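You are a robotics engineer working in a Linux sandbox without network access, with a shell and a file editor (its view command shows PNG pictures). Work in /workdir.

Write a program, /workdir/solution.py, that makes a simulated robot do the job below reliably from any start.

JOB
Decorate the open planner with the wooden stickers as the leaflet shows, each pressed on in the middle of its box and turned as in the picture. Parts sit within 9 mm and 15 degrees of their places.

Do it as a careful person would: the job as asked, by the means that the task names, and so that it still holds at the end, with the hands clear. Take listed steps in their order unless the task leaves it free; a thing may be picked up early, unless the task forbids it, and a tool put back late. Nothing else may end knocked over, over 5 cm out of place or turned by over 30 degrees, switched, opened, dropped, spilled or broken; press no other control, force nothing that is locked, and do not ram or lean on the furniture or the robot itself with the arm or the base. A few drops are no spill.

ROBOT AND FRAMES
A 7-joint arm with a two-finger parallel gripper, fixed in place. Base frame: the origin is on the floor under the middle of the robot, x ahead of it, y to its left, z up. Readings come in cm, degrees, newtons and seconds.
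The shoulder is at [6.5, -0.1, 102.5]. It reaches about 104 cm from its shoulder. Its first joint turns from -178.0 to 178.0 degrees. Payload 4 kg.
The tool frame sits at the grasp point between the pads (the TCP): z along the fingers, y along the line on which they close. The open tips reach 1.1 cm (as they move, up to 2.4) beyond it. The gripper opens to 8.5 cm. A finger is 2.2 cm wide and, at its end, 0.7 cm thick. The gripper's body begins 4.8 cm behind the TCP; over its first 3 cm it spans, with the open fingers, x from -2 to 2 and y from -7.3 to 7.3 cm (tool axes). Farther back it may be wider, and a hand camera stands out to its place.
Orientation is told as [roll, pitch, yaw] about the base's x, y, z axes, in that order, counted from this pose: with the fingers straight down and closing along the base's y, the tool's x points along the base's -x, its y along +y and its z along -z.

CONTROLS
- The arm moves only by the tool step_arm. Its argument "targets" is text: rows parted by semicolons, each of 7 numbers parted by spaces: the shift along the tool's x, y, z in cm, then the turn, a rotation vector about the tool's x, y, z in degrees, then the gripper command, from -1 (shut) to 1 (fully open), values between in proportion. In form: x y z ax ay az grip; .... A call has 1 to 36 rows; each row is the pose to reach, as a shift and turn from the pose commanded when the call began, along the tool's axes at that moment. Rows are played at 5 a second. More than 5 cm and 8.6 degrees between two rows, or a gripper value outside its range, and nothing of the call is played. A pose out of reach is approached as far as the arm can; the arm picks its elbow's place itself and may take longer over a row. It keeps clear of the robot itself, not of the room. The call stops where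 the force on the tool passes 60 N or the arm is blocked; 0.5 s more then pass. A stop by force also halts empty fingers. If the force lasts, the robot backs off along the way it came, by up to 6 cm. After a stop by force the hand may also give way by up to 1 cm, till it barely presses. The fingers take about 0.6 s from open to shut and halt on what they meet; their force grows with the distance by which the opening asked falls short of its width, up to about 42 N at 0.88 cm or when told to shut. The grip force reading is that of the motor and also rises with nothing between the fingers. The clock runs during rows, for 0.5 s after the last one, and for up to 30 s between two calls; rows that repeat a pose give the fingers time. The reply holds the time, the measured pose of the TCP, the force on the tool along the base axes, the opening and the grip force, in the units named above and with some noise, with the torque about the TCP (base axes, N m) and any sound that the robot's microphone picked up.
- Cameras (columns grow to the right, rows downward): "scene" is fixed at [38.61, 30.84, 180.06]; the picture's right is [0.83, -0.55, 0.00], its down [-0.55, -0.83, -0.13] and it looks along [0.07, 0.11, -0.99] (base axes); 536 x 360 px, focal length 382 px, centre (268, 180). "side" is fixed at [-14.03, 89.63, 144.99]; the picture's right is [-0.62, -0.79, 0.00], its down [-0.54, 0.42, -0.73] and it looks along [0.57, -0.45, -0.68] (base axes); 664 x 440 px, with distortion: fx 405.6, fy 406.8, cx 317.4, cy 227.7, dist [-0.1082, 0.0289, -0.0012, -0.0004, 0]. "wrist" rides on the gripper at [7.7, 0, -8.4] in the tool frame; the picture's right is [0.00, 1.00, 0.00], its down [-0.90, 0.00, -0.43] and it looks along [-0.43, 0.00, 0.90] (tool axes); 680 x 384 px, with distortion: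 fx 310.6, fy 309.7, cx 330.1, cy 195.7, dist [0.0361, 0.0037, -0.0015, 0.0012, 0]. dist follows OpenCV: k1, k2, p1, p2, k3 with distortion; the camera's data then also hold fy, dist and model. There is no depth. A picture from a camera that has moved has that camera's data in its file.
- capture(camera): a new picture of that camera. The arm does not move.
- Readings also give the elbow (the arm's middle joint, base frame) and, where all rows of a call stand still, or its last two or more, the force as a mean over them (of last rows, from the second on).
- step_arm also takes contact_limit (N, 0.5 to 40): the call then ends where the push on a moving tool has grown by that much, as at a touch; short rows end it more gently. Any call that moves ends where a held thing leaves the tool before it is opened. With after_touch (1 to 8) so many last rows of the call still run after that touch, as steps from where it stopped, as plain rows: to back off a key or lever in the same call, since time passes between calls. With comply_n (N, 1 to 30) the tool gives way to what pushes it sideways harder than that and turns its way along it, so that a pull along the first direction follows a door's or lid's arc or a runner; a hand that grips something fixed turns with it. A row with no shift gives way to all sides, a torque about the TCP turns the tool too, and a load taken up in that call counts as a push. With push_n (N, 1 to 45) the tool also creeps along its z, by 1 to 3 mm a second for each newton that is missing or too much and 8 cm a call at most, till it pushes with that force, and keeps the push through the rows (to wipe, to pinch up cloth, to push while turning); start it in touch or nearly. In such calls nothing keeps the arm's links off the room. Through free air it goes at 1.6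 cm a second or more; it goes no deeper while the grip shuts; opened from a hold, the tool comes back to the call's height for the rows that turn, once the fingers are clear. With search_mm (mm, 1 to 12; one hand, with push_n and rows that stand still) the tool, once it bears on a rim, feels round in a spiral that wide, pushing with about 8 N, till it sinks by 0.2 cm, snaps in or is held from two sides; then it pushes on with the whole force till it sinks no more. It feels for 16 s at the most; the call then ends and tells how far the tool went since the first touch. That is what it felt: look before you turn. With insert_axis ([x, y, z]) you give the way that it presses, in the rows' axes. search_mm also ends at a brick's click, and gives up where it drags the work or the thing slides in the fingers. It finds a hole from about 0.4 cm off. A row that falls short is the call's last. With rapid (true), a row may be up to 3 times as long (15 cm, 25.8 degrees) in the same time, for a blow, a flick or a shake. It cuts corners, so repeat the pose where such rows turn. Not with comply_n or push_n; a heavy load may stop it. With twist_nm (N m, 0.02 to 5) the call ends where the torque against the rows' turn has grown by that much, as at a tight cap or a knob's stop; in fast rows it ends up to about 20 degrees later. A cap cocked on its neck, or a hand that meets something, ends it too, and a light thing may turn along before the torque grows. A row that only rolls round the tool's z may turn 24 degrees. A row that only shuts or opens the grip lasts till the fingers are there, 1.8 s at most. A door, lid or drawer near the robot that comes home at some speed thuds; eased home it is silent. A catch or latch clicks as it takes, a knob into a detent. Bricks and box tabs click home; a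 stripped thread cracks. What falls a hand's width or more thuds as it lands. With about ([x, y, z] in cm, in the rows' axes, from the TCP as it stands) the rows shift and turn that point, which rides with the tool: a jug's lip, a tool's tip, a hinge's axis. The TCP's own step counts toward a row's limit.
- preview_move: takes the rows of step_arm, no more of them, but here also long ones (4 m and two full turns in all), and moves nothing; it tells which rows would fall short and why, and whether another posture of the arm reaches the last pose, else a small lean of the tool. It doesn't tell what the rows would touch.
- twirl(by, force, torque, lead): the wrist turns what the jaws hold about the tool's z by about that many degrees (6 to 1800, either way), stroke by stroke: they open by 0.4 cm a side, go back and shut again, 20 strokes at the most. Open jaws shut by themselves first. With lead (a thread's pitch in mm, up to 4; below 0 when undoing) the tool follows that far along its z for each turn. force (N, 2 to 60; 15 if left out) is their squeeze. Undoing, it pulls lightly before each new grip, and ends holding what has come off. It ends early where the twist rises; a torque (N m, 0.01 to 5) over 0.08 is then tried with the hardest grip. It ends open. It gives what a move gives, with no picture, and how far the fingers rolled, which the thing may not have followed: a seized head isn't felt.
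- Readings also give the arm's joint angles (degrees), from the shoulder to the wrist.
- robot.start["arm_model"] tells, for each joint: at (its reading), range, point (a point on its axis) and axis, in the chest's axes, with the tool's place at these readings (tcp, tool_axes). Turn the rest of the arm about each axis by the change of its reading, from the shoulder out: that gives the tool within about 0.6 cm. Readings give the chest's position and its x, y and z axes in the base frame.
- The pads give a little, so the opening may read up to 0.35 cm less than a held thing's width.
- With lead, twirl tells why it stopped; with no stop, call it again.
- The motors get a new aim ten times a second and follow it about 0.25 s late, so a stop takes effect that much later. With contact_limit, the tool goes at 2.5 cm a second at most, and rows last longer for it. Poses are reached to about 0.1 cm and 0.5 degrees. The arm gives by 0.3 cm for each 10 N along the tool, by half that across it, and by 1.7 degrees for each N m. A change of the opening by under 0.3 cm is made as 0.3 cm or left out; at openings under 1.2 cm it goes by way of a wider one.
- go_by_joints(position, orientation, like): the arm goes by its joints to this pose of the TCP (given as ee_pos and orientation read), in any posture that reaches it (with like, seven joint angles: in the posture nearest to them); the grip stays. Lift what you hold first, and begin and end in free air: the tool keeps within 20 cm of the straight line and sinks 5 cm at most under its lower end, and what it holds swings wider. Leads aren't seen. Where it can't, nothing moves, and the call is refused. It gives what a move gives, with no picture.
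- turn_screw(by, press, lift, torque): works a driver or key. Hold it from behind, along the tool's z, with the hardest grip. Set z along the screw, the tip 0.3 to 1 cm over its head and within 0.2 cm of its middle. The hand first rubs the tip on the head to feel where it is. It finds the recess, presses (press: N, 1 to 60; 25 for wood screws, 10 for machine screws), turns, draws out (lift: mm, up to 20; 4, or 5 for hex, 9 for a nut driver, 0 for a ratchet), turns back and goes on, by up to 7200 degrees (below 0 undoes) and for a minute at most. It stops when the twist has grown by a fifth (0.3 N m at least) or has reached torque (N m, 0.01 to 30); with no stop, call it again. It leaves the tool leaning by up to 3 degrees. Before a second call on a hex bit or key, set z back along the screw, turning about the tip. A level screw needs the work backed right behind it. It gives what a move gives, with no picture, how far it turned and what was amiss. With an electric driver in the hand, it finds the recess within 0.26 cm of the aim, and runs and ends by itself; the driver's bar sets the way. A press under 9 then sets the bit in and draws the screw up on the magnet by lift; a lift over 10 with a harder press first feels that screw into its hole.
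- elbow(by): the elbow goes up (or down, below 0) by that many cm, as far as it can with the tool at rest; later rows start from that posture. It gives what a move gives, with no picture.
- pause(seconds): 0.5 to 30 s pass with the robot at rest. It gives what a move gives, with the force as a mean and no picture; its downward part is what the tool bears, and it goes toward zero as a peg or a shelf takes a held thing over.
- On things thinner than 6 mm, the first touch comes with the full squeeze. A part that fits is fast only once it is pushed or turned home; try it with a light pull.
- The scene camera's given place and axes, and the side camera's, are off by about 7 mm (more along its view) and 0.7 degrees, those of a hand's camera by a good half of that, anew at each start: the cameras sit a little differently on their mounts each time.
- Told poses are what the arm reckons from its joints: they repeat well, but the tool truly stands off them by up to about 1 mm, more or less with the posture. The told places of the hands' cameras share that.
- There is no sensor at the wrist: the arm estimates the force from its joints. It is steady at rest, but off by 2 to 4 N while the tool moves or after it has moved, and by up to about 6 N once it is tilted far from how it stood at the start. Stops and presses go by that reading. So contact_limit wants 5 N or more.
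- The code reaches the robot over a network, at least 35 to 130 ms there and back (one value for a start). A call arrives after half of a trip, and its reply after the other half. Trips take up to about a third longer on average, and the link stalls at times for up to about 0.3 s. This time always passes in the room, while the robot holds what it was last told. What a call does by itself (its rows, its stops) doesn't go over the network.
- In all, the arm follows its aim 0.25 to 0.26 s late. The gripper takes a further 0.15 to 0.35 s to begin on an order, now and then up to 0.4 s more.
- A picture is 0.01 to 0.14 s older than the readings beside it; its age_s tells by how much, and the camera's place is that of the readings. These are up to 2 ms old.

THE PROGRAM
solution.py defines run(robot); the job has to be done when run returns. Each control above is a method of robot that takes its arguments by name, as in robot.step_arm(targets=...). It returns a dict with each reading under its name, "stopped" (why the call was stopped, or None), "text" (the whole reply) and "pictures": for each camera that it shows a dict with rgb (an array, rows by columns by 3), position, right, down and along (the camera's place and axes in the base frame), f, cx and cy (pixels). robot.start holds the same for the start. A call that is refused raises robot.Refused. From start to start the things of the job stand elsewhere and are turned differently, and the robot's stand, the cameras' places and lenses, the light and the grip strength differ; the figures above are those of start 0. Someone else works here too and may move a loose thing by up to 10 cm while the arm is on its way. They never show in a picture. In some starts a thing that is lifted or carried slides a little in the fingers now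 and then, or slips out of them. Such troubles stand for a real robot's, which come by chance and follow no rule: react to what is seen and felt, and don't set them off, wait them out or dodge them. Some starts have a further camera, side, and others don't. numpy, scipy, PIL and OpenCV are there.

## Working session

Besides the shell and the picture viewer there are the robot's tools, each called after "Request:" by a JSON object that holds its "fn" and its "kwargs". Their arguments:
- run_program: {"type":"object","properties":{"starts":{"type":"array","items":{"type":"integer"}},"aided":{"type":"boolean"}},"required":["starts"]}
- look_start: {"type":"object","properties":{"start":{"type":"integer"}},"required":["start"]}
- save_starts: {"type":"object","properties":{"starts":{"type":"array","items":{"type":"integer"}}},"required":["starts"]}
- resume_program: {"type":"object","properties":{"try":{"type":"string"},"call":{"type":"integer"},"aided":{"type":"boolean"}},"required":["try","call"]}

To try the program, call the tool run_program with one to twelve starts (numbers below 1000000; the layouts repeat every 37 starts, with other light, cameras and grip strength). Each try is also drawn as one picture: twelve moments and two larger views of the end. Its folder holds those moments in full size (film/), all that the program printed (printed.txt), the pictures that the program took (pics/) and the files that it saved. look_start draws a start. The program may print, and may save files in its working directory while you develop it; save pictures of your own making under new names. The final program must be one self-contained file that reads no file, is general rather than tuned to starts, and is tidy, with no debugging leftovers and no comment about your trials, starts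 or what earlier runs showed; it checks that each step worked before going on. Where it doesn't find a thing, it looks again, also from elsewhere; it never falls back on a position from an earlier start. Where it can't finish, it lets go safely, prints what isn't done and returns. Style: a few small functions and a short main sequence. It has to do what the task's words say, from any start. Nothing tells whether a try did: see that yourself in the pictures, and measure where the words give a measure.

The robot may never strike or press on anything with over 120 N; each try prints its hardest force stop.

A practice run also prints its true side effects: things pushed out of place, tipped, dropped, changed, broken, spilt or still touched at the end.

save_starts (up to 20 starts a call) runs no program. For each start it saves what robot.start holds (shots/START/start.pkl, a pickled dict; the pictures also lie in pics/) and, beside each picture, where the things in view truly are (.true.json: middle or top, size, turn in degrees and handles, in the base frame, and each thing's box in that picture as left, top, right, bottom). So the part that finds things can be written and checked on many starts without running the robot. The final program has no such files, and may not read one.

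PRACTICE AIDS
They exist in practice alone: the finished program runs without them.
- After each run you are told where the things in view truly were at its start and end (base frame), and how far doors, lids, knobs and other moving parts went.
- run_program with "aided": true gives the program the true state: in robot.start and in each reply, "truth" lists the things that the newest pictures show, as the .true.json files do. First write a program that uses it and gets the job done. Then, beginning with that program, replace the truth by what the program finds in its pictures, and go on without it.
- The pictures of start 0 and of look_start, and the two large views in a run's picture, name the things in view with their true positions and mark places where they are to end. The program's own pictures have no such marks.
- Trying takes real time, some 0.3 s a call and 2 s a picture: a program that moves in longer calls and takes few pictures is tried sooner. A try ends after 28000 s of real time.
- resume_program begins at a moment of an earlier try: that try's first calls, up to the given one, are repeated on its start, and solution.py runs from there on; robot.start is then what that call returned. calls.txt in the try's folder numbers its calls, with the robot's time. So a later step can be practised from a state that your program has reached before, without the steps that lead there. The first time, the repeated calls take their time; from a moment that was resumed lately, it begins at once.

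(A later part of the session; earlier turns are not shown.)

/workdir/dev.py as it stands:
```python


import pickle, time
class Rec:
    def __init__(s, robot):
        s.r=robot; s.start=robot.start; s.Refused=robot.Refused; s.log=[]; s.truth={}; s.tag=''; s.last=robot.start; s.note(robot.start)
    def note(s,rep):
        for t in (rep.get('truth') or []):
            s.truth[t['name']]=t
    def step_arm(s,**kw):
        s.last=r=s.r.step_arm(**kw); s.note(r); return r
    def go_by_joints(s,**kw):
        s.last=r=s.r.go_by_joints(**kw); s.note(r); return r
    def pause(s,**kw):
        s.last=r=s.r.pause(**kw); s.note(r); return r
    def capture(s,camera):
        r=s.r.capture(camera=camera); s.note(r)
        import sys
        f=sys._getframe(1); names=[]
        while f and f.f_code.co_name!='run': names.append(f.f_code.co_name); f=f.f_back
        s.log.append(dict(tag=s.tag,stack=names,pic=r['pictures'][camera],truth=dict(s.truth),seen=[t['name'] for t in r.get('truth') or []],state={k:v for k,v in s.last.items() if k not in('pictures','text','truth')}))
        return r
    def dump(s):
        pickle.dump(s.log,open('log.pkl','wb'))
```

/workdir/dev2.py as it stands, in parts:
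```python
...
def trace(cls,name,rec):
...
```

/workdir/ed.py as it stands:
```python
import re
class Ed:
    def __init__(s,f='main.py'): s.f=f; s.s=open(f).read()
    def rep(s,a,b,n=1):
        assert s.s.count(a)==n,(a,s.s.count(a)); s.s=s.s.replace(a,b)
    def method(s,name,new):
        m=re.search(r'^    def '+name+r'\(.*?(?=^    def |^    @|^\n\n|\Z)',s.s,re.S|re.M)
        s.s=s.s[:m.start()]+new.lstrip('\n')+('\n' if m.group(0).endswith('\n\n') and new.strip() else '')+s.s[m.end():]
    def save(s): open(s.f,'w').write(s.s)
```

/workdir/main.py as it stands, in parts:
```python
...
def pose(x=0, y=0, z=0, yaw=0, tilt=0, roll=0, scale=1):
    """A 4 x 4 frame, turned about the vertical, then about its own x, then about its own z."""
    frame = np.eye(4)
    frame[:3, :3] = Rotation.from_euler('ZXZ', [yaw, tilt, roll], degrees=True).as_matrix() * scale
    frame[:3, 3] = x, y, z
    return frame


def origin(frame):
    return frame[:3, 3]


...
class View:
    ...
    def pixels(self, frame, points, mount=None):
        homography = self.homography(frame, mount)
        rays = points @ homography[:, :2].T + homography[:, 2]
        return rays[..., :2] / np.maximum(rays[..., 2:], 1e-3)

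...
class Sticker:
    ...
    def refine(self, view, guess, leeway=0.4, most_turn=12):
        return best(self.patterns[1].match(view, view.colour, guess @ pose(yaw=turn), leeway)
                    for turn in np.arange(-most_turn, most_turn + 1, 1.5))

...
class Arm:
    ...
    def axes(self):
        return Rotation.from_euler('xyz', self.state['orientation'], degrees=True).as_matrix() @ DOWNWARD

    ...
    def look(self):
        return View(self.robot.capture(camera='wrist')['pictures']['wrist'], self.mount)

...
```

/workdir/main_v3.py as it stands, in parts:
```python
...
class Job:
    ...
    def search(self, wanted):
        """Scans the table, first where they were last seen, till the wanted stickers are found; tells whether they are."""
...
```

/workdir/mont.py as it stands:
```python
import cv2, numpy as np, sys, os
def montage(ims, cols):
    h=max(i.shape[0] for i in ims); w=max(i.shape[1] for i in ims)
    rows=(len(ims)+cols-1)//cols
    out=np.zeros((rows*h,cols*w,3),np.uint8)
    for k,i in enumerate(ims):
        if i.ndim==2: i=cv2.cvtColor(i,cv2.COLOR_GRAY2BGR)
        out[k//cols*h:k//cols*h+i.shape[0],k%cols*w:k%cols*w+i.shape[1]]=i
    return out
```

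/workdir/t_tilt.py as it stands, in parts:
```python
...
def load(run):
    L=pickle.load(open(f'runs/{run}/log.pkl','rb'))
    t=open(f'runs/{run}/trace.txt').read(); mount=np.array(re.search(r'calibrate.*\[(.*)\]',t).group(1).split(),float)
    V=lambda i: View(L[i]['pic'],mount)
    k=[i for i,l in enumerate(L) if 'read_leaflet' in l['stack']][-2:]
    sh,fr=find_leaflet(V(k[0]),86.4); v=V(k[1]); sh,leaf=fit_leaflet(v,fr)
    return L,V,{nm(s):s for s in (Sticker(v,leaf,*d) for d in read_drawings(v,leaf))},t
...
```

```bash
cd /workdir && grep -n "DROP leaf" runs/033_start16/trace.txt; awk '/DROP leaf/{f=1} f' runs/033_start16/trace.txt | grep -v "see_board\| move .*True" | head -40 | sed 's/ j \[.*//' | cut -c1-170; echo; grep -n "slide\|draw_near\|DROP fir\|(fir t" runs/033_start17/trace.txt | grep -v plan_grasp | cut -c1-170
```

```text
339:DROP leaf [44.8, 38.1, 74.8] tilt 49 o0.0
DROP leaf [44.8, 38.1, 74.8] tilt 49 o0.0
1614 #174 move ([41.9, 40.0, 76.2] 31.05) -> False o0.0 at [41.9, 40.0, 78.2]
1615 #174 lay (leaf <-0.0 -0.0 0.00 -65>) -> None o0.0 bel <42.0 39.9 78.18 -36> true [44.8, 38.1, 74.8] -104.0 49
1616 #175 locate (leaf) -> None o0.0 bel <42.0 39.9 78.18 -36> true [44.8, 38.1, 74.8] -104.0 49
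1644 #182 locate (leaf) -> None o8.46 bel <45.7 37.6 76.24 -98> true [44.8, 38.1, 74.8] -104.0 49
1677 #191 locate (leaf) -> None o8.46 bel <45.8 37.5 76.24 -98> true [44.8, 38.1, 74.8] -104.0 49
1704 #198 locate (leaf) -> None o8.46 bel <45.8 37.5 76.24 -98> true [44.8, 38.1, 74.8] -104.0 49
1736 #205 touch (1.20) -> False o3.59 z 75.34
1745 #205 slide (B<10.7 71.7 74.79 -46> [0.6, 8.3, -0.0]) -> None o2.57
1754 #207 seek_planner () -> view o8.5
1754 #207 inspect () -> None o8.5robi:True<-0.1 0.0 0.45 -0> ambe:True<-0.0 0.1 0.45 -0> holl:True<0.0 0.0 0.45 -2> fir :True<-0.0 0.0 0.45 -0> oran:True<0.1 -0.1 0.45 -0
1852 #233 locate (leaf) -> None o8.5 bel <45.8 37.6 76.24 -98> true [44.8, 38.1, 74.8] -104.0 49
1885 #242 locate (leaf) -> None o8.5 bel <45.8 37.5 76.24 -98> true [44.8, 38.1, 74.8] -104.0 49
1912 #249 locate (leaf) -> None o8.5 bel <45.7 37.6 76.24 -98> true [44.8, 38.1, 74.8] -104.0 49
1935 #256 seek_planner () -> view o8.5
1935 #256 inspect () -> None o8.5robi:True<-0.1 0.0 0.45 0> ambe:True<-0.0 0.1 0.45 0> holl:True<0.0 0.0 0.45 -2> fir :True<-0.0 0.0 0.45 0> oran:True<0.0 -0.1 0.45 2> mi
2033 #282 locate (leaf) -> None o8.5 bel <45.7 37.5 76.24 -98> true [44.8, 38.1, 74.8] -104.0 49
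2065 #291 locate (leaf) -> None o8.5 bel <45.8 37.6 76.24 -98> true [44.8, 38.1, 74.8] -104.0 49
2094 #298 locate (leaf) -> None o8.5 bel <45.8 37.6 76.24 -98> true [44.8, 38.1, 74.8] -104.0 49
2117 #305 seek_planner () -> view o8.5
2117 #305 inspect () -> None o8.5robi:True<-0.1 0.0 0.45 -0> ambe:True<-0.0 0.1 0.45 -0> holl:True<0.0 -0.0 0.45 -2> fir :True<-0.0 0.0 0.45 -0> oran:True<0.0 -0.1 0.45 1

122:554 #56 locate (fir t) -> view o0.0 bel <10.1 61.0 76.30 -33> true [10.1, 61.0, 76.0] -34.0 0
125:570 #56 pick (fir t <0.3 -0.1 0.00 -110> 2.34) -> True o2.3 bel <10.1 61.0 76.30 -33> true [10.0, 61.0, 76.4] -33.0 0
126:DROP fir tree [21.7, 56.4, 75.4] tilt 0 o0.0
128:578 #57 lay (fir t <0.3 -0.1 0.00 -110>) -> None o0.0 bel <24.6 56.4 78.26 38> true [21.7, 56.4, 75.4] 26.0 0
129:584 #59 locate (fir t) -> view o0.0 bel <21.8 56.2 75.29 26> true [21.7, 56.4, 75.4] 26.0 0
132:584 #59 plan_sweep (fir t) -> (<22.2 59.0 74.99 -90> [-0.0, -3.0, 0.0]) o0.0
134:600 #59 sweep (fir t) -> None o0.0 bel <21.8 54.7 75.29 26> true [20.8, 55.1, 74.8] 27.0 50
135:608 #61 locate (fir t) -> view o0.0 bel <20.6 55.1 74.86 28>t52 true [20.8, 55.1, 74.8] 27.0 50
136:608 #61 plan_sweep (fir t) -> (<22.7 55.1 75.29 -90> [-3.0, 0.0, 0.0]) o0.0
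138:626 #61 sweep (fir t) -> None o0.0 bel <19.1 55.1 74.86 28>t52 true [18.9, 55.0, 76.1] 104.0 96
139:627 #62 locate (fir t) -> None o0.0 bel <19.1 55.1 74.86 28>t52 true [11.4, 54.9, 80.9] 107.0 94
161:771 #96 slide (B<6.6 68.8 74.74 -38> [-0.5, -5.5, -0.0]) -> None o3.56
162:771 #96 draw_nearer (B<6.6 68.8 74.74 -38>) -> None o3.56
166:800 #100 slide (B<6.5 68.8 74.74 -36> [-0.0, -5.5, -0.0]) -> None o3.64
167:800 #100 draw_nearer (B<6.5 68.8 74.74 -36>) -> None o3.64
171:829 #104 slide (B<6.5 68.8 74.74 -36> [-0.0, -5.5, -0.0]) -> None o3.64
172:829 #104 draw_nearer (B<6.5 68.8 74.74 -36>) -> None o3.64
176:858 #108 slide (B<6.5 68.8 74.74 -38> [-0.5, -5.5, -0.0]) -> None o3.56
177:858 #108 draw_nearer (B<6.5 68.8 74.74 -38>) -> None o3.56
181:886 #112 slide (B<6.5 68.8 74.74 -36> [-0.0, -5.0, -0.0]) -> None o3.64
182:886 #112 draw_nearer (B<6.5 68.8 74.74 -36>) -> None o3.64
186:916 #116 slide (B<6.5 68.8 74.74 -38> [-0.5, -5.5, -0.0]) -> None o3.56
187:916 #116 draw_nearer (B<6.5 68.8 74.74 -38>) -> None o3.56
191:950 #120 slide (B<6.4 63.4 74.74 -36> [-0.0, -5.5, -0.0]) -> None o2.56
192:950 #120 draw_nearer (B<6.4 63.4 74.74 -36>) -> None o2.56
436:2031 #221 slide (B<6.7 70.9 74.74 -37> [0.1, 5.4, -0.0]) -> None o2.56
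441:2074 #231 locate (fir t) -> view o8.5 bel <12.1 69.5 75.15 60> true [12.0, 69.5, 75.0] 59.0 0
444:2090 #231 pick (fir t <0.0 0.0 0.00 175> 3.35) -> True o3.35 bel <12.1 69.5 75.15 60> true [11.9, 69.6, 75.4] 60.0 0
445:DROP fir tree [28.4, 62.3, 74.3] tilt 5 o0.0
447:2098 #232 lay (fir t <0.0 0.0 0.00 175>) -> None o0.0 bel <28.5 59.5 78.24 81> true [28.4, 62.3, 74.3] 84.0 5
448:2106 #234 locate (fir t) -> view o0.0 bel <28.4 62.2 74.49 84> true [28.4, 62.3, 74.3] 84.0 5
450:2106 #234 plan_sweep (fir t) -> (<25.2 62.6 74.19 0> [3.0, 0.0, 0.0]) o0.0
452:2126 #234 sweep (fir t) -> None o0.0 bel <29.9 62.2 74.49 84> true [30.8, 62.5, 74.3] 64.0 6
453:2133 #236 locate (fir t) -> view o0.0 bel <30.8 62.5 74.40 64> true [30.8, 62.5, 74.3] 64.0 6
456:2151 #236 pick (fir t <0.5 0.2 0.00 -155> 3.11) -> True o3.17 bel <30.8 62.5 74.40 64> true [30.7, 62.4, 74.7] 66.0 6
459:2164 #237 lay (fir t <0.5 0.2 0.00 -155>) -> None o4.21 bel <36.5 52.7 75.18 90> true [36.6, 52.7, 75.4] 90.0 0
460:2171 #239 locate (fir t) -> view o4.21 bel <36.5 52.7 75.67 90> true [36.6, 52.7, 75.4] 90.0 0
466:2195 #239 press (fir t) -> True o0.0 bel <36.5 52.7 75.67 90> true [36.6, 52.7, 75.4] 90.0 0
467:2196 #240 stays (fir t) -> True o0.0 bel <36.5 52.6 75.59 90> true [36.6, 52.7, 75.4] 90.0 0
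```

```bash
cd /workdir && cat > t_h.py <<'E'
import re,sys,numpy as np
for run in sys.argv[1:]:
    t=open(f'runs/{run}/trace.txt').read(); o=[]
    for i,n,x,y,z,yaw,tl,T,ty,tt in re.findall(r'#(\d+) locate \((.*?)\) -> view o\S+ bel <(\S+) (\S+) (\S+) (\S+)>(\S*) true (\[.*?\]) (\S+) (\d+)',t):
        T=eval(T); o.append((float(z)-T[2]-0.225,np.hypot(float(x)-T[0],float(y)-T[1]),n,i,tl,tt,T[2]))
    e=np.array([a[0] for a in o]); print(run,len(o),np.percentile(e,[0,5,50,95,100]).round(2),[(round(a[0],2),round(a[1],2),*a[2:]) for a in o if abs(a[0])>0.22 or (a[4]!='')!=(int(a[5])>13)][:8])
E
python t_h.py 032_start16 032_start5 032_start1 033_start16 033_start17 033_start35; cat show.py
```

```text
032_start16 23 [-0.19 -0.14 -0.04  0.08  0.09] []
032_start5 26 [-0.12 -0.09  0.07  0.17  0.21] []
032_start1 24 [-0.07 -0.05  0.04  0.11  0.18] []
033_start16 47 [-0.21 -0.18 -0.04  0.12  0.19] []
033_start17 61 [-1.02 -0.5  -0.13  0.07  0.12] [(-0.5, np.float64(0.32), 'holly', '49', '', '0', 75.4), (-0.37, np.float64(0.32), 'holly', '53', '', '0', 75.4), (-0.33, np.float64(0.22), 'fir t', '59', '', '0', 75.4), (-0.41, np.float64(0.1), 'orang', '94', '', '0', 76.0), (-0.23, np.float64(0.0), 'orang', '98', '', '0', 76.0), (-0.46, np.float64(0.2), 'orang', '102', '', '0', 76.0), (-1.02, np.float64(0.51), 'orang', '110', '', '0', 76.0), (-0.46, np.float64(0.2), 'orang', '114', '', '0', 76.0)]
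033_start35 196 [-0.22 -0.1   0.02  0.12  0.24] [(0.24, np.float64(0.14), 'llama', '290', '', '0', 74.2)]
import pickle,sys,cv2,numpy as np
from mont import montage
L=pickle.load(open(f'runs/{sys.argv[1]}/log.pkl','rb'))
idx=[int(a) for a in sys.argv[4:]] or range(len(L)); sc=float(sys.argv[3])
ims=[]
for i in idx:
    im=cv2.resize(L[i]['pic']['rgb'][...,::-1],None,fx=sc,fy=sc,interpolation=cv2.INTER_AREA).copy()
    cv2.putText(im,f"{i} {L[i]['tag']} {'/'.join(L[i]['stack'][1:4])}",(4,14),0,0.45,(0,0,255),1); ims.append(im)
cv2.imwrite('v/a.png',montage(ims,int(sys.argv[2])))
```

```bash
cd /workdir && python show.py 033_start17 3 0.75 47 48 52 57 58 61 92 93 109; sed -n '/#47 /,/#57 /p' runs/033_start17/trace.txt | cut -c1-200 | head -30
```

```text
465 #47 follow_planner (view) -> True o2.41<30.3 49.0 75.14 90>
470 #47 touch (3.32) -> True o2.41 z 75.23
473 #47 lay (holly <0.1 0.6 0.00 130>) -> None o3.46 bel <25.1 53.0 75.23 90> true [25.2, 53.0, 75.4] 88.0 0
479 #49 locate (holly) -> view o3.46 bel <24.9 52.9 75.13 88> true [25.2, 53.0, 75.4] 88.0 0
479 #49 follow_planner (view) -> True o3.46<30.2 49.0 75.14 90>
490 #49 touch (1.30) -> True o0.0 z 75.68
492 push force [-0.4, -0.9, 21.0] at [24.89 52.87 75.64] None
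497 #49 touch (1.30) -> True o0.0 z 75.66
500 push force [0.0, -1.1, 9.6] at [24.88 52.9  75.64] None
501 #49 press (holly) -> True o0.0 bel <24.9 52.9 75.13 88> true [25.3, 53.2, 76.2] 88.0 0
507 #50 touch (1.30) -> True o0.0 z 75.67
510 push force [0.4, -0.8, 21.2] at [24.84 52.84 75.63] None
513 push force [-0.9, 0.0, 20.2] at [24.79 52.95 75.61] None
517 #51 stays (holly) -> False o1.3 bel <25.1 52.9 75.59 88> true [25.2, 52.9, 75.4] 88.0 0
524 #53 locate (holly) -> view o1.3 bel <24.9 52.8 75.26 90> true [25.2, 52.9, 75.4] 88.0 0
524 #53 follow_planner (view) -> True o1.3<30.2 49.0 75.14 90>
534 #53 touch (1.30) -> True o0.0 z 75.65
537 push force [0.8, -0.5, 20.3] at [24.92 52.76 75.61] None
542 #53 touch (1.30) -> True o0.0 z 75.67
545 push force [-2.6, -1.7, 9.4] at [24.89 52.8  75.65] None
546 #53 press (holly) -> True o0.0 bel <24.9 52.8 75.26 90> true [25.2, 52.9, 75.4] 88.0 0
547 #54 stays (holly) -> True o0.0 bel <25.2 52.9 75.59 90> true [25.2, 52.9, 75.4] 88.0 0
554 #56 locate (fir t) -> view o0.0 bel <10.1 61.0 76.30 -33> true [10.1, 61.0, 76.0] -34.0 0
554 #56 plan_grasp (fir t) -> (<0.3 -0.1 0.00 -110> 2.34) o0.0
567 #56 touch (1.50) -> True o3.6 z 75.69
570 #56 pick (fir t <0.3 -0.1 0.00 -110> 2.34) -> True o2.3 bel <10.1 61.0 76.30 -33> true [10.0, 61.0, 76.4] -33.0 0
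DROP fir tree [21.7, 56.4, 75.4] tilt 0 o0.0
576 #57 move ([36.7, 53.3, 76.9] 99.75) -> False o0.0 at [24.9, 56.5, 78.3] j [46.3, 67.4, -62.4, 68.9, 57.8, 75.2, 2.8]
```

View /workdir/v/a.png

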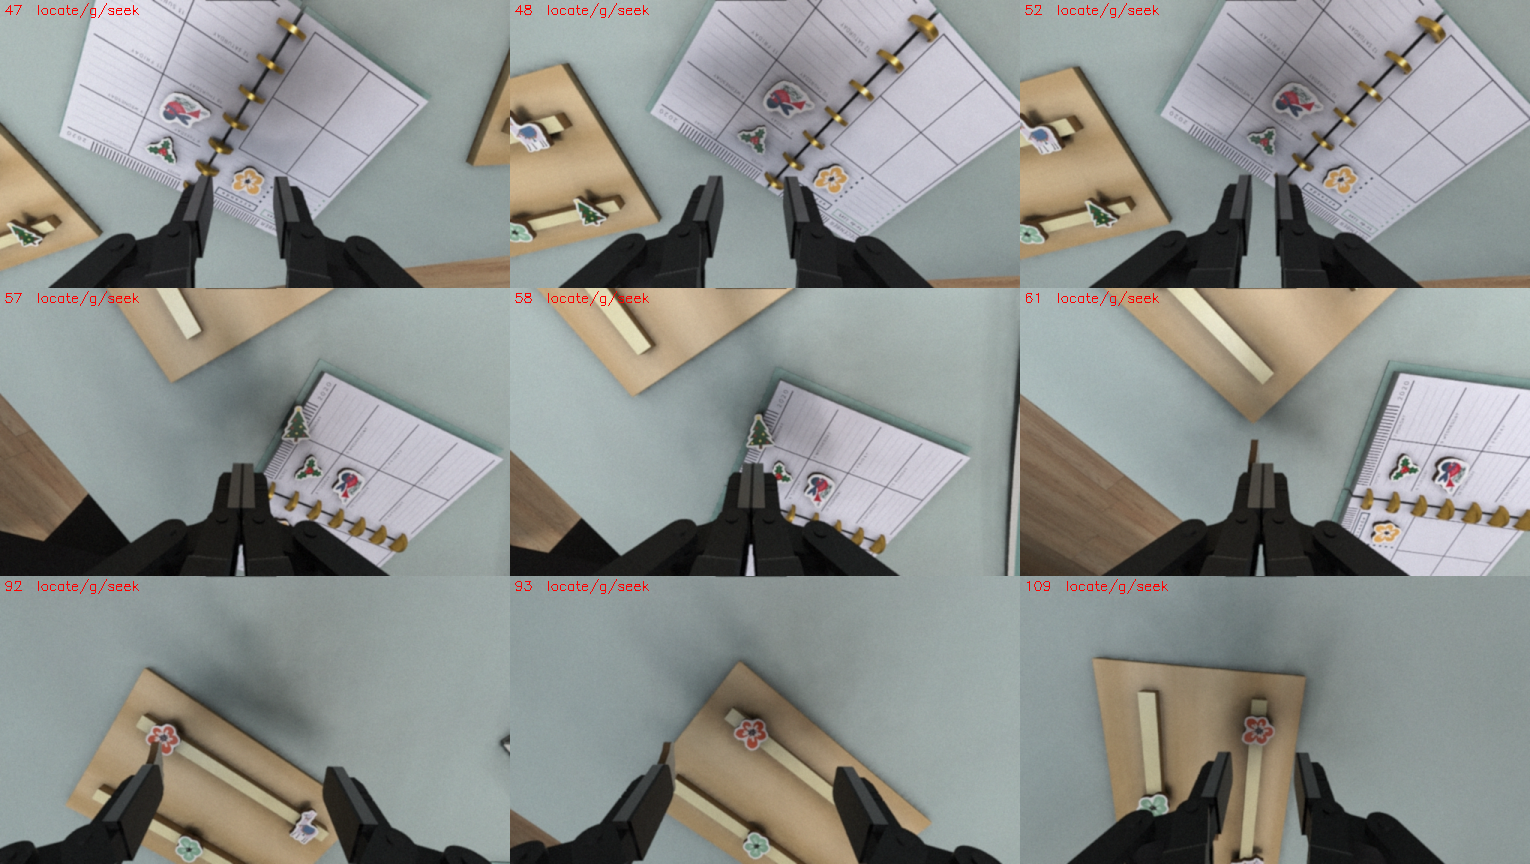

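```bash
cd /workdir && cat > t_lat.py <<'E'
from t_tilt import *
for run in sys.argv[1:]:
    L,V,S,t=load(run); print(run,re.search(r'calibrate.*',t).group(0)[-75:]); n=0
    for i,name in re.findall(r'#(\d+) locate \((.*?)\) -> view',t)[:24]:
        i=int(i)-1; k=next(k for k in S if k[:5].strip()==name.strip()); s=S[k]; T=L[i]['truth'][f'wooden {k} sticker']
        f=pose(*T['centre'][:2],T['centre'][2]+0.225,T['yaw']); o=''
        for j in (i-1,i):
            v=V(j); sc,g=s.refine(v,f,0.6,6); p=L[j]['pic']
            d=(origin(g)-origin(f))@v.axes[:2].T
            o+=f" | {d.round(2)} age {p.get('age_s')} cam-tool {((np.array(p['position'])-L[j]['state']['ee_pos'])@v.axes.T).round(2)} px {v.pixels(f,np.zeros(2)).round()}"
        if n%2==0 or 'holl' in k: print(i,k[:4],o,L[i]['state']['joint angles'][2])
        n+=1
E
python t_lat.py 033_start17 | cut -c1-220
```

```text
033_start17 e () -> None o8.53<30.3 49.1 75.14 90>[-0.21  0.17  0.33  0.22 -0.04  0.91]
15 robi  | [0.03 0.09] age 0.102 cam-tool [ -0.08  -3.23 -10.92] px [212. 199.] | [ 0.05 -0.02] age 0.114 cam-tool [ -0.07  -3.29 -10.89] px [328. 192.] -62.3
21 robi  | [ 0.02 -0.08] age 0.125 cam-tool [  0.    -3.32 -10.97] px [407. 159.] | [ 0.01 -0.04] age 0.1 cam-tool [ -0.04  -3.33 -10.93] px [331. 187.] -75.4
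27 ambe  | [0.19 0.05] age 0.12 cam-tool [  0.04  -3.25 -10.95] px [209. 199.] | [ 0.13 -0.01] age 0.101 cam-tool [  0.03  -3.27 -10.94] px [324. 193.] -53.6
33 ambe  | [-0.02 -0.09] age 0.118 cam-tool [ -0.03  -3.35 -11.  ] px [479. 217.] | [0.02 0.02] age 0.12 cam-tool [ -0.02  -3.3  -10.9 ] px [332. 195.] -70.6
39 holl  | [-0.02 -0.09] age 0.094 cam-tool [ -0.03  -3.33 -10.96] px [438. 196.] | [-0.05 -0.08] age 0.126 cam-tool [-1.000e-02 -3.310e+00 -1.092e+01] px [330. 197.] -59.5
42 holl  | [-0.   0.1] age 0.094 cam-tool [ -0.1   -3.28 -10.95] px [183. 185.] | [0.   0.02] age 0.122 cam-tool [ -0.03  -3.3  -10.92] px [329. 183.] -61.8
45 holl  | [-0.1  -0.07] age 0.094 cam-tool [ -0.03  -3.34 -10.99] px [416. 165.] | [-0.09 -0.02] age 0.102 cam-tool [ -0.04  -3.32 -10.92] px [333. 188.] -70.2
48 holl  | [0.17 0.14] age 0.115 cam-tool [ -0.    -3.24 -10.91] px [216. 197.] | [-0.08  0.13] age 0.124 cam-tool [ -0.11  -3.2  -10.94] px [330. 182.] -57.2
52 holl  | [0.08 0.13] age 0.115 cam-tool [  0.03  -3.29 -10.97] px [217. 196.] | [-0.11  0.1 ] age 0.119 cam-tool [ -0.08  -3.22 -10.9 ] px [330. 184.] -54.9
58 fir   | [-0.1 -0. ] age 0.114 cam-tool [ -0.07  -3.32 -10.94] px [398. 183.] | [-0.01  0.04] age 0.125 cam-tool [ -0.04  -3.31 -10.97] px [333. 193.] -64.7
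93 oran  | [0.12 0.01] age 0.114 cam-tool [  0.06  -3.32 -10.97] px [217. 216.] | [-0.04  0.  ] age 0.113 cam-tool [ -0.06  -3.32 -10.94] px [323. 208.] -62.6
101 oran  | [-0.05 -0.1 ] age 0.099 cam-tool [-1.000e-02 -3.350e+00 -1.098e+01] px [443. 205.] | [0.08 0.03] age 0.122 cam-tool [  0.06  -3.27 -11.04] px [315. 202.] -54.2
109 oran  | [-0.17 -0.17] age 0.107 cam-tool [ -0.06  -3.42 -10.93] px [442. 202.] | [0.12 0.07] age 0.122 cam-tool [  0.04  -3.3  -11.  ] px [316. 205.] -44.6
117 oran  | [-0.05 -0.12] age 0.122 cam-tool [ -0.06  -3.37 -11.05] px [440. 197.] | [-0.11 -0.09] age 0.118 cam-tool [ -0.04  -3.41 -10.95] px [316. 204.] -36.2
```

```bash
cd /workdir && python - <<'E'
from ed import Ed
e=Ed()
e.rep("""    def look(self):
""","""    def look(self):
        self.state = self.robot.pause(seconds=0.5)
""")
e.save()
E
cat > t_moved.py <<'E'
import pickle,glob,numpy as np,sys
for f in sorted(glob.glob(sys.argv[1]+'/log.pkl')):
    L=pickle.load(open(f,'rb')); last={}; out=[]
    for i,l in enumerate(L):
        if 'seen' not in l: break
        for n in l['seen']:
            T=l['truth'][n]; c=np.array(T['centre'])
            if n in last:
                j,c0=last[n]; d=np.linalg.norm(c-c0)
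                hand=min(np.hypot(*(np.array(L[k]['state']['ee_pos'])-c0)[:2])+(0 if L[k]['state']['ee_pos'][2]<87 else 99) for k in range(j,i+1))
                if d>1.0 and ('sticker' not in n.split()[-1] or hand>3): out.append(f'{n[:14]} #{j}-{i} {d:.1f} hand {hand:.0f}')
            last[n]=(i,c)
    print(f[5:-8],len(L),out[:7])
E
python t_moved.py 'runs/0[0-3]*' | cut -c1-260
```

```text
004_start30 20 []
005_start30 28 []Traceback (most recent call last):
  File "/workdir/t_moved.py", line 10, in <module>
    hand=min(np.hypot(*(np.array(L[k]['state']['ee_pos'])-c0)[:2])+(0 if L[k]['state']['ee_pos'][2]<87 else 99) for k in range(j,i+1))
  File "/workdir/t_moved.py", line 10, in <genexpr>
    hand=min(np.hypot(*(np.array(L[k]['state']['ee_pos'])-c0)[:2])+(0 if L[k]['state']['ee_pos'][2]<87 else 99) for k in range(j,i+1))
                                 ~~~~^^^^^^^^^
KeyError: 'state'
```

```bash
cd /workdir && sed -i "s/if 'seen' not in l: break/if 'seen' not in l or 'state' not in l: break/" t_moved.py && python t_moved.py 'runs/0[0-3]*' | grep -v "\[\]" | cut -c1-230
```

```text
013_start24 138 ['wooden robin s #10-11 10.0 hand 108', 'wooden mint fl #10-11 10.0 hand 102', 'wooden fir tre #10-11 10.0 hand 105', 'wooden orange  #10-11 10.0 hand 109', 'wooden holly s #10-11 10.0 hand 105', 'wooden llama s #1
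015_start0 73 ['wooden robin s #29-30 6.2 hand 5', 'wooden mint fl #29-30 6.1 hand 6', 'wooden orange  #29-30 6.1 hand 13', 'wooden holly s #29-30 5.9 hand 12', 'long sticker b #29-30 6.1 hand 9', 'long sticker b #71-72 6.1 hand 1
015_start10 73 ['wooden robin s #24-25 6.0 hand 5', 'wooden mint fl #24-25 5.9 hand 4', 'wooden orange  #24-25 6.0 hand 12', 'wooden holly s #24-25 5.8 hand 11', 'wooden llama s #24-25 5.7 hand 15', 'long sticker b #24-25 5.8 hand
015_start36 73 ['wooden robin s #24-25 6.0 hand 5', 'wooden mint fl #24-25 5.9 hand 6', 'wooden orange  #24-25 6.0 hand 12', 'wooden holly s #24-25 5.9 hand 13', 'wooden llama s #24-25 5.7 hand 17', 'long sticker b #24-25 5.8 hand
019_start2 139 ['wooden mint fl #24-25 2.0 hand 6', 'wooden orange  #24-25 2.0 hand 9', 'wooden holly s #24-25 2.0 hand 10', 'wooden llama s #24-25 1.8 hand 16', 'long sticker b #24-25 2.0 hand 7', 'long sticker b #99-106 1.9 hand
022_start36 138 ['wooden robin s #26-27 6.0 hand 5', 'wooden mint fl #26-27 6.0 hand 6', 'wooden orange  #26-27 6.0 hand 13', 'wooden holly s #26-27 6.0 hand 13', 'wooden llama s #26-27 5.9 hand 17', 'long sticker b #26-27 6.0 han
023_start3 83 ['wooden robin s #26-27 5.7 hand 5', 'wooden mint fl #26-27 5.8 hand 5', 'wooden orange  #26-27 5.7 hand 13', 'wooden holly s #26-27 5.9 hand 12', 'wooden llama s #26-27 5.9 hand 17', 'long sticker b #26-27 5.8 hand 
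023_start30 135 ['open planner #65-66 1.1 hand 3', 'wooden orange  #65-66 1.1 hand 5', 'wooden llama s #65-66 1.0 hand 7', 'wooden leaf st #65-66 1.1 hand 11', 'wooden wrap pr #65-66 1.0 hand 8']
028_start1 149 ['wooden lilac f #53-54 12.4 hand 103', 'wooden lilac f #54-55 32.7 hand 103', 'wooden lilac f #55-56 12.5 hand 103', 'wooden lilac f #57-58 57.2 hand 103', 'wooden lilac f #58-59 13.2 hand 103', 'wooden lilac f #60
028_start5 165 ['wooden leaf st #21-22 17.0 hand 100', 'wooden leaf st #22-23 17.0 hand 11', 'wooden leaf st #32-33 17.1 hand 100', 'wooden leaf st #33-34 15.5 hand 3', 'wooden leaf st #37-38 16.9 hand 100', 'wooden leaf st #38-39
031_start16 268 ['wooden robin s #59-60 8.5 hand 8', 'wooden mint fl #59-60 8.4 hand 5', 'wooden fir tre #59-60 8.7 hand 11', 'wooden orange  #59-60 8.5 hand 15', 'wooden holly s #59-60 8.4 hand 13', 'wooden llama s #59-60 8.3 han
031_start17 314 ['wooden robin s #41-42 4.9 hand 4', 'wooden mint fl #41-42 4.9 hand 6', 'wooden orange  #41-42 4.9 hand 12', 'wooden holly s #41-42 5.0 hand 12', 'wooden llama s #41-42 5.0 hand 17', 'long sticker b #41-42 5.0 han
032_start16 88 ['wooden robin s #17-18 7.9 hand 14', 'wooden mint fl #17-18 7.8 hand 13', 'wooden fir tre #17-18 7.7 hand 16', 'wooden orange  #17-18 7.8 hand 22', 'wooden holly s #17-18 7.7 hand 21', 'wooden llama s #17-18 7.7 ha
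033_start16 305 ['wooden robin s #17-18 8.1 hand 14', 'wooden mint fl #17-18 8.2 hand 13', 'wooden fir tre #17-18 8.2 hand 16', 'wooden orange  #17-18 8.2 hand 22', 'wooden holly s #17-18 8.3 hand 21', 'wooden llama s #17-18 8.4 h
033_start17 242 ['wooden fir tre #62-63 22.5 hand 104', 'wooden fir tre #63-64 17.5 hand 104', 'wooden fir tre #64-65 42.7 hand 104', 'wooden fir tre #65-66 15.2 hand 104', 'wooden fir tre #67-68 57.1 hand 104', 'wooden fir tre #6
033_start35 447 ['wooden orange  #390-391 2.7 hand 3']
```

```bash
cd /workdir && grep -v "^[0-9]* push" runs/013_start24/trace.txt | head -24 | cut -c1-170; python - <<'E'
import pickle
L=pickle.load(open('/workdir/runs/013_start24/log.pkl','rb'))
for i in (9,10,11,12): print(i,L[i]['stack'],L[i]['state']['t'],L[i]['state']['ee_pos'],[(k[:8],v['centre']) for k,v in L[i]['truth'].items() if 'board' in k or 'robin' in k])
E
```

```text
4 #1 seek_planner (46 ((12 0) (0 0) (8 25) (8 -25) (24 0))) -> None o8.52
22 #5 calibrate () -> None o8.52<35.0 57.0 75.28 -144>[ 0.23 -0.17  0.37 -0.17 -0.32  0.35]
30 #7 read_leaflet () -> None o8.52
35 #9 recognise (view leaf <54.3 27.4 74.88 -45> 15 (1.05)) -> (0.95 <46.1 29.8 76.33 -39>) o8.52
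35 #9 recognise (view fir t <54.3 27.4 74.88 -45> 15 (1.05)) -> (0 None) o8.52
35 #9 recognise (view orang <54.3 27.4 74.88 -45> 15 (1.05)) -> (0 None) o8.52
35 #9 recognise (view llama <54.3 27.4 74.88 -45> 15 (1.05)) -> (0 None) o8.52
35 #9 recognise (view wrap  <54.3 27.4 74.88 -45> 15 (1.05)) -> (0.95 <51.4 24.6 76.33 -53>) o8.52
35 #9 recognise (view lilac <54.3 27.4 74.88 -45> 15 (1.05)) -> (0.94 <56.8 19.2 76.33 -40>) o8.52
35 #9 recognise (view mint  <54.3 27.4 74.88 -45> 15 (1.05)) -> (0 None) o8.52
35 #9 recognise (view robin <54.3 27.4 74.88 -45> 15 (1.05)) -> (0 None) o8.52
35 #9 recognise (view amber <54.3 27.4 74.88 -45> 15 (1.05)) -> (0.95 <57.3 30.5 76.33 -35>) o8.52
35 #9 recognise (view holly <54.3 27.4 74.88 -45> 15 (1.05)) -> (0 None) o8.52
35 #9 recognise (view star <54.3 27.4 74.88 -45> 15 (1.05)) -> (0.97 <52.1 35.9 76.33 -50>) o8.52
35 #9 scan ([59.0, 40.3, 75.3] (leaf fir t orang llama wrap  lilac mint  robin amber holly star)) -> <54.3 27.4 74.88 -45> o8.52
52 #11 recognise (view leaf <9.5 72.3 74.88 -39> 15 (1.05)) -> (0 None) o8.52
52 #11 recognise (view fir t <9.5 72.3 74.88 -52> 15 (1.05)) -> (0.96 <11.0 63.8 76.33 -49>) o8.52
52 #11 recognise (view orang <9.5 72.3 74.88 -52> 15 (1.05)) -> (0.96 <8.4 80.8 76.33 -59>) o8.52
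52 #11 recognise (view llama <9.5 72.3 74.88 -52> 15 (1.05)) -> (0.82 <17.7 68.9 76.33 -57>) o8.52
52 #11 recognise (view wrap  <9.5 72.3 74.88 -53> 15 (1.05)) -> (0 None) o8.52
52 #11 recognise (view lilac <9.5 72.3 74.88 -40> 15 (1.05)) -> (0 None) o8.52
52 #11 recognise (view mint  <9.5 72.3 74.88 -52> 15 (1.05)) -> (0.90 <6.2 69.7 76.33 -61>) o8.52
52 #11 recognise (view robin <9.5 72.3 74.88 -52> 15 (1.05)) -> (0.97 <1.6 75.8 76.33 -46>) o8.52
52 #11 recognise (view amber <9.5 72.3 74.88 -35> 15 (1.05)) -> (0 None) o8.52
9 ['look', 'look_at', 'scan', 'g', 'search', 'work'] 49.6 [7.44, 64.18, 105.36] [('wooden r', [1.8, 75.8, 76.0]), ('long sti', [9.7, 72.2, 74.9]), ('short st', [54.4, 27.6, 74.9])]
10 ['look', 'look_at', 'view_board', 'scan', 'g', 'search', 'work'] 51.8 [9.07, 70.35, 92.45] [('wooden r', [1.8, 75.8, 76.0]), ('long sti', [9.7, 72.2, 74.9]), ('short st', [54.4, 27.6, 74.9])]
11 ['look', 'look_at', 'scan', 'g', 'apply_far', 'work'] 83.8 [5.68, 60.47, 105.14] [('wooden r', [-2.2, 66.6, 76.0]), ('long sti', [5.8, 63.0, 74.9]), ('short st', [54.4, 27.6, 74.9])]
12 ['look', 'look_at', 'view_board', 'scan', 'g', 'apply_far', 'work'] 86.1 [5.16, 62.61, 92.08] [('wooden r', [-2.2, 66.6, 76.0]), ('long sti', [5.8, 63.0, 74.9]), ('short st', [54.4, 27.6, 74.9])]
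```

```bash
cd /workdir && cat main.py dev.py dev2.py > solution.py
```

```text
(no output)
```

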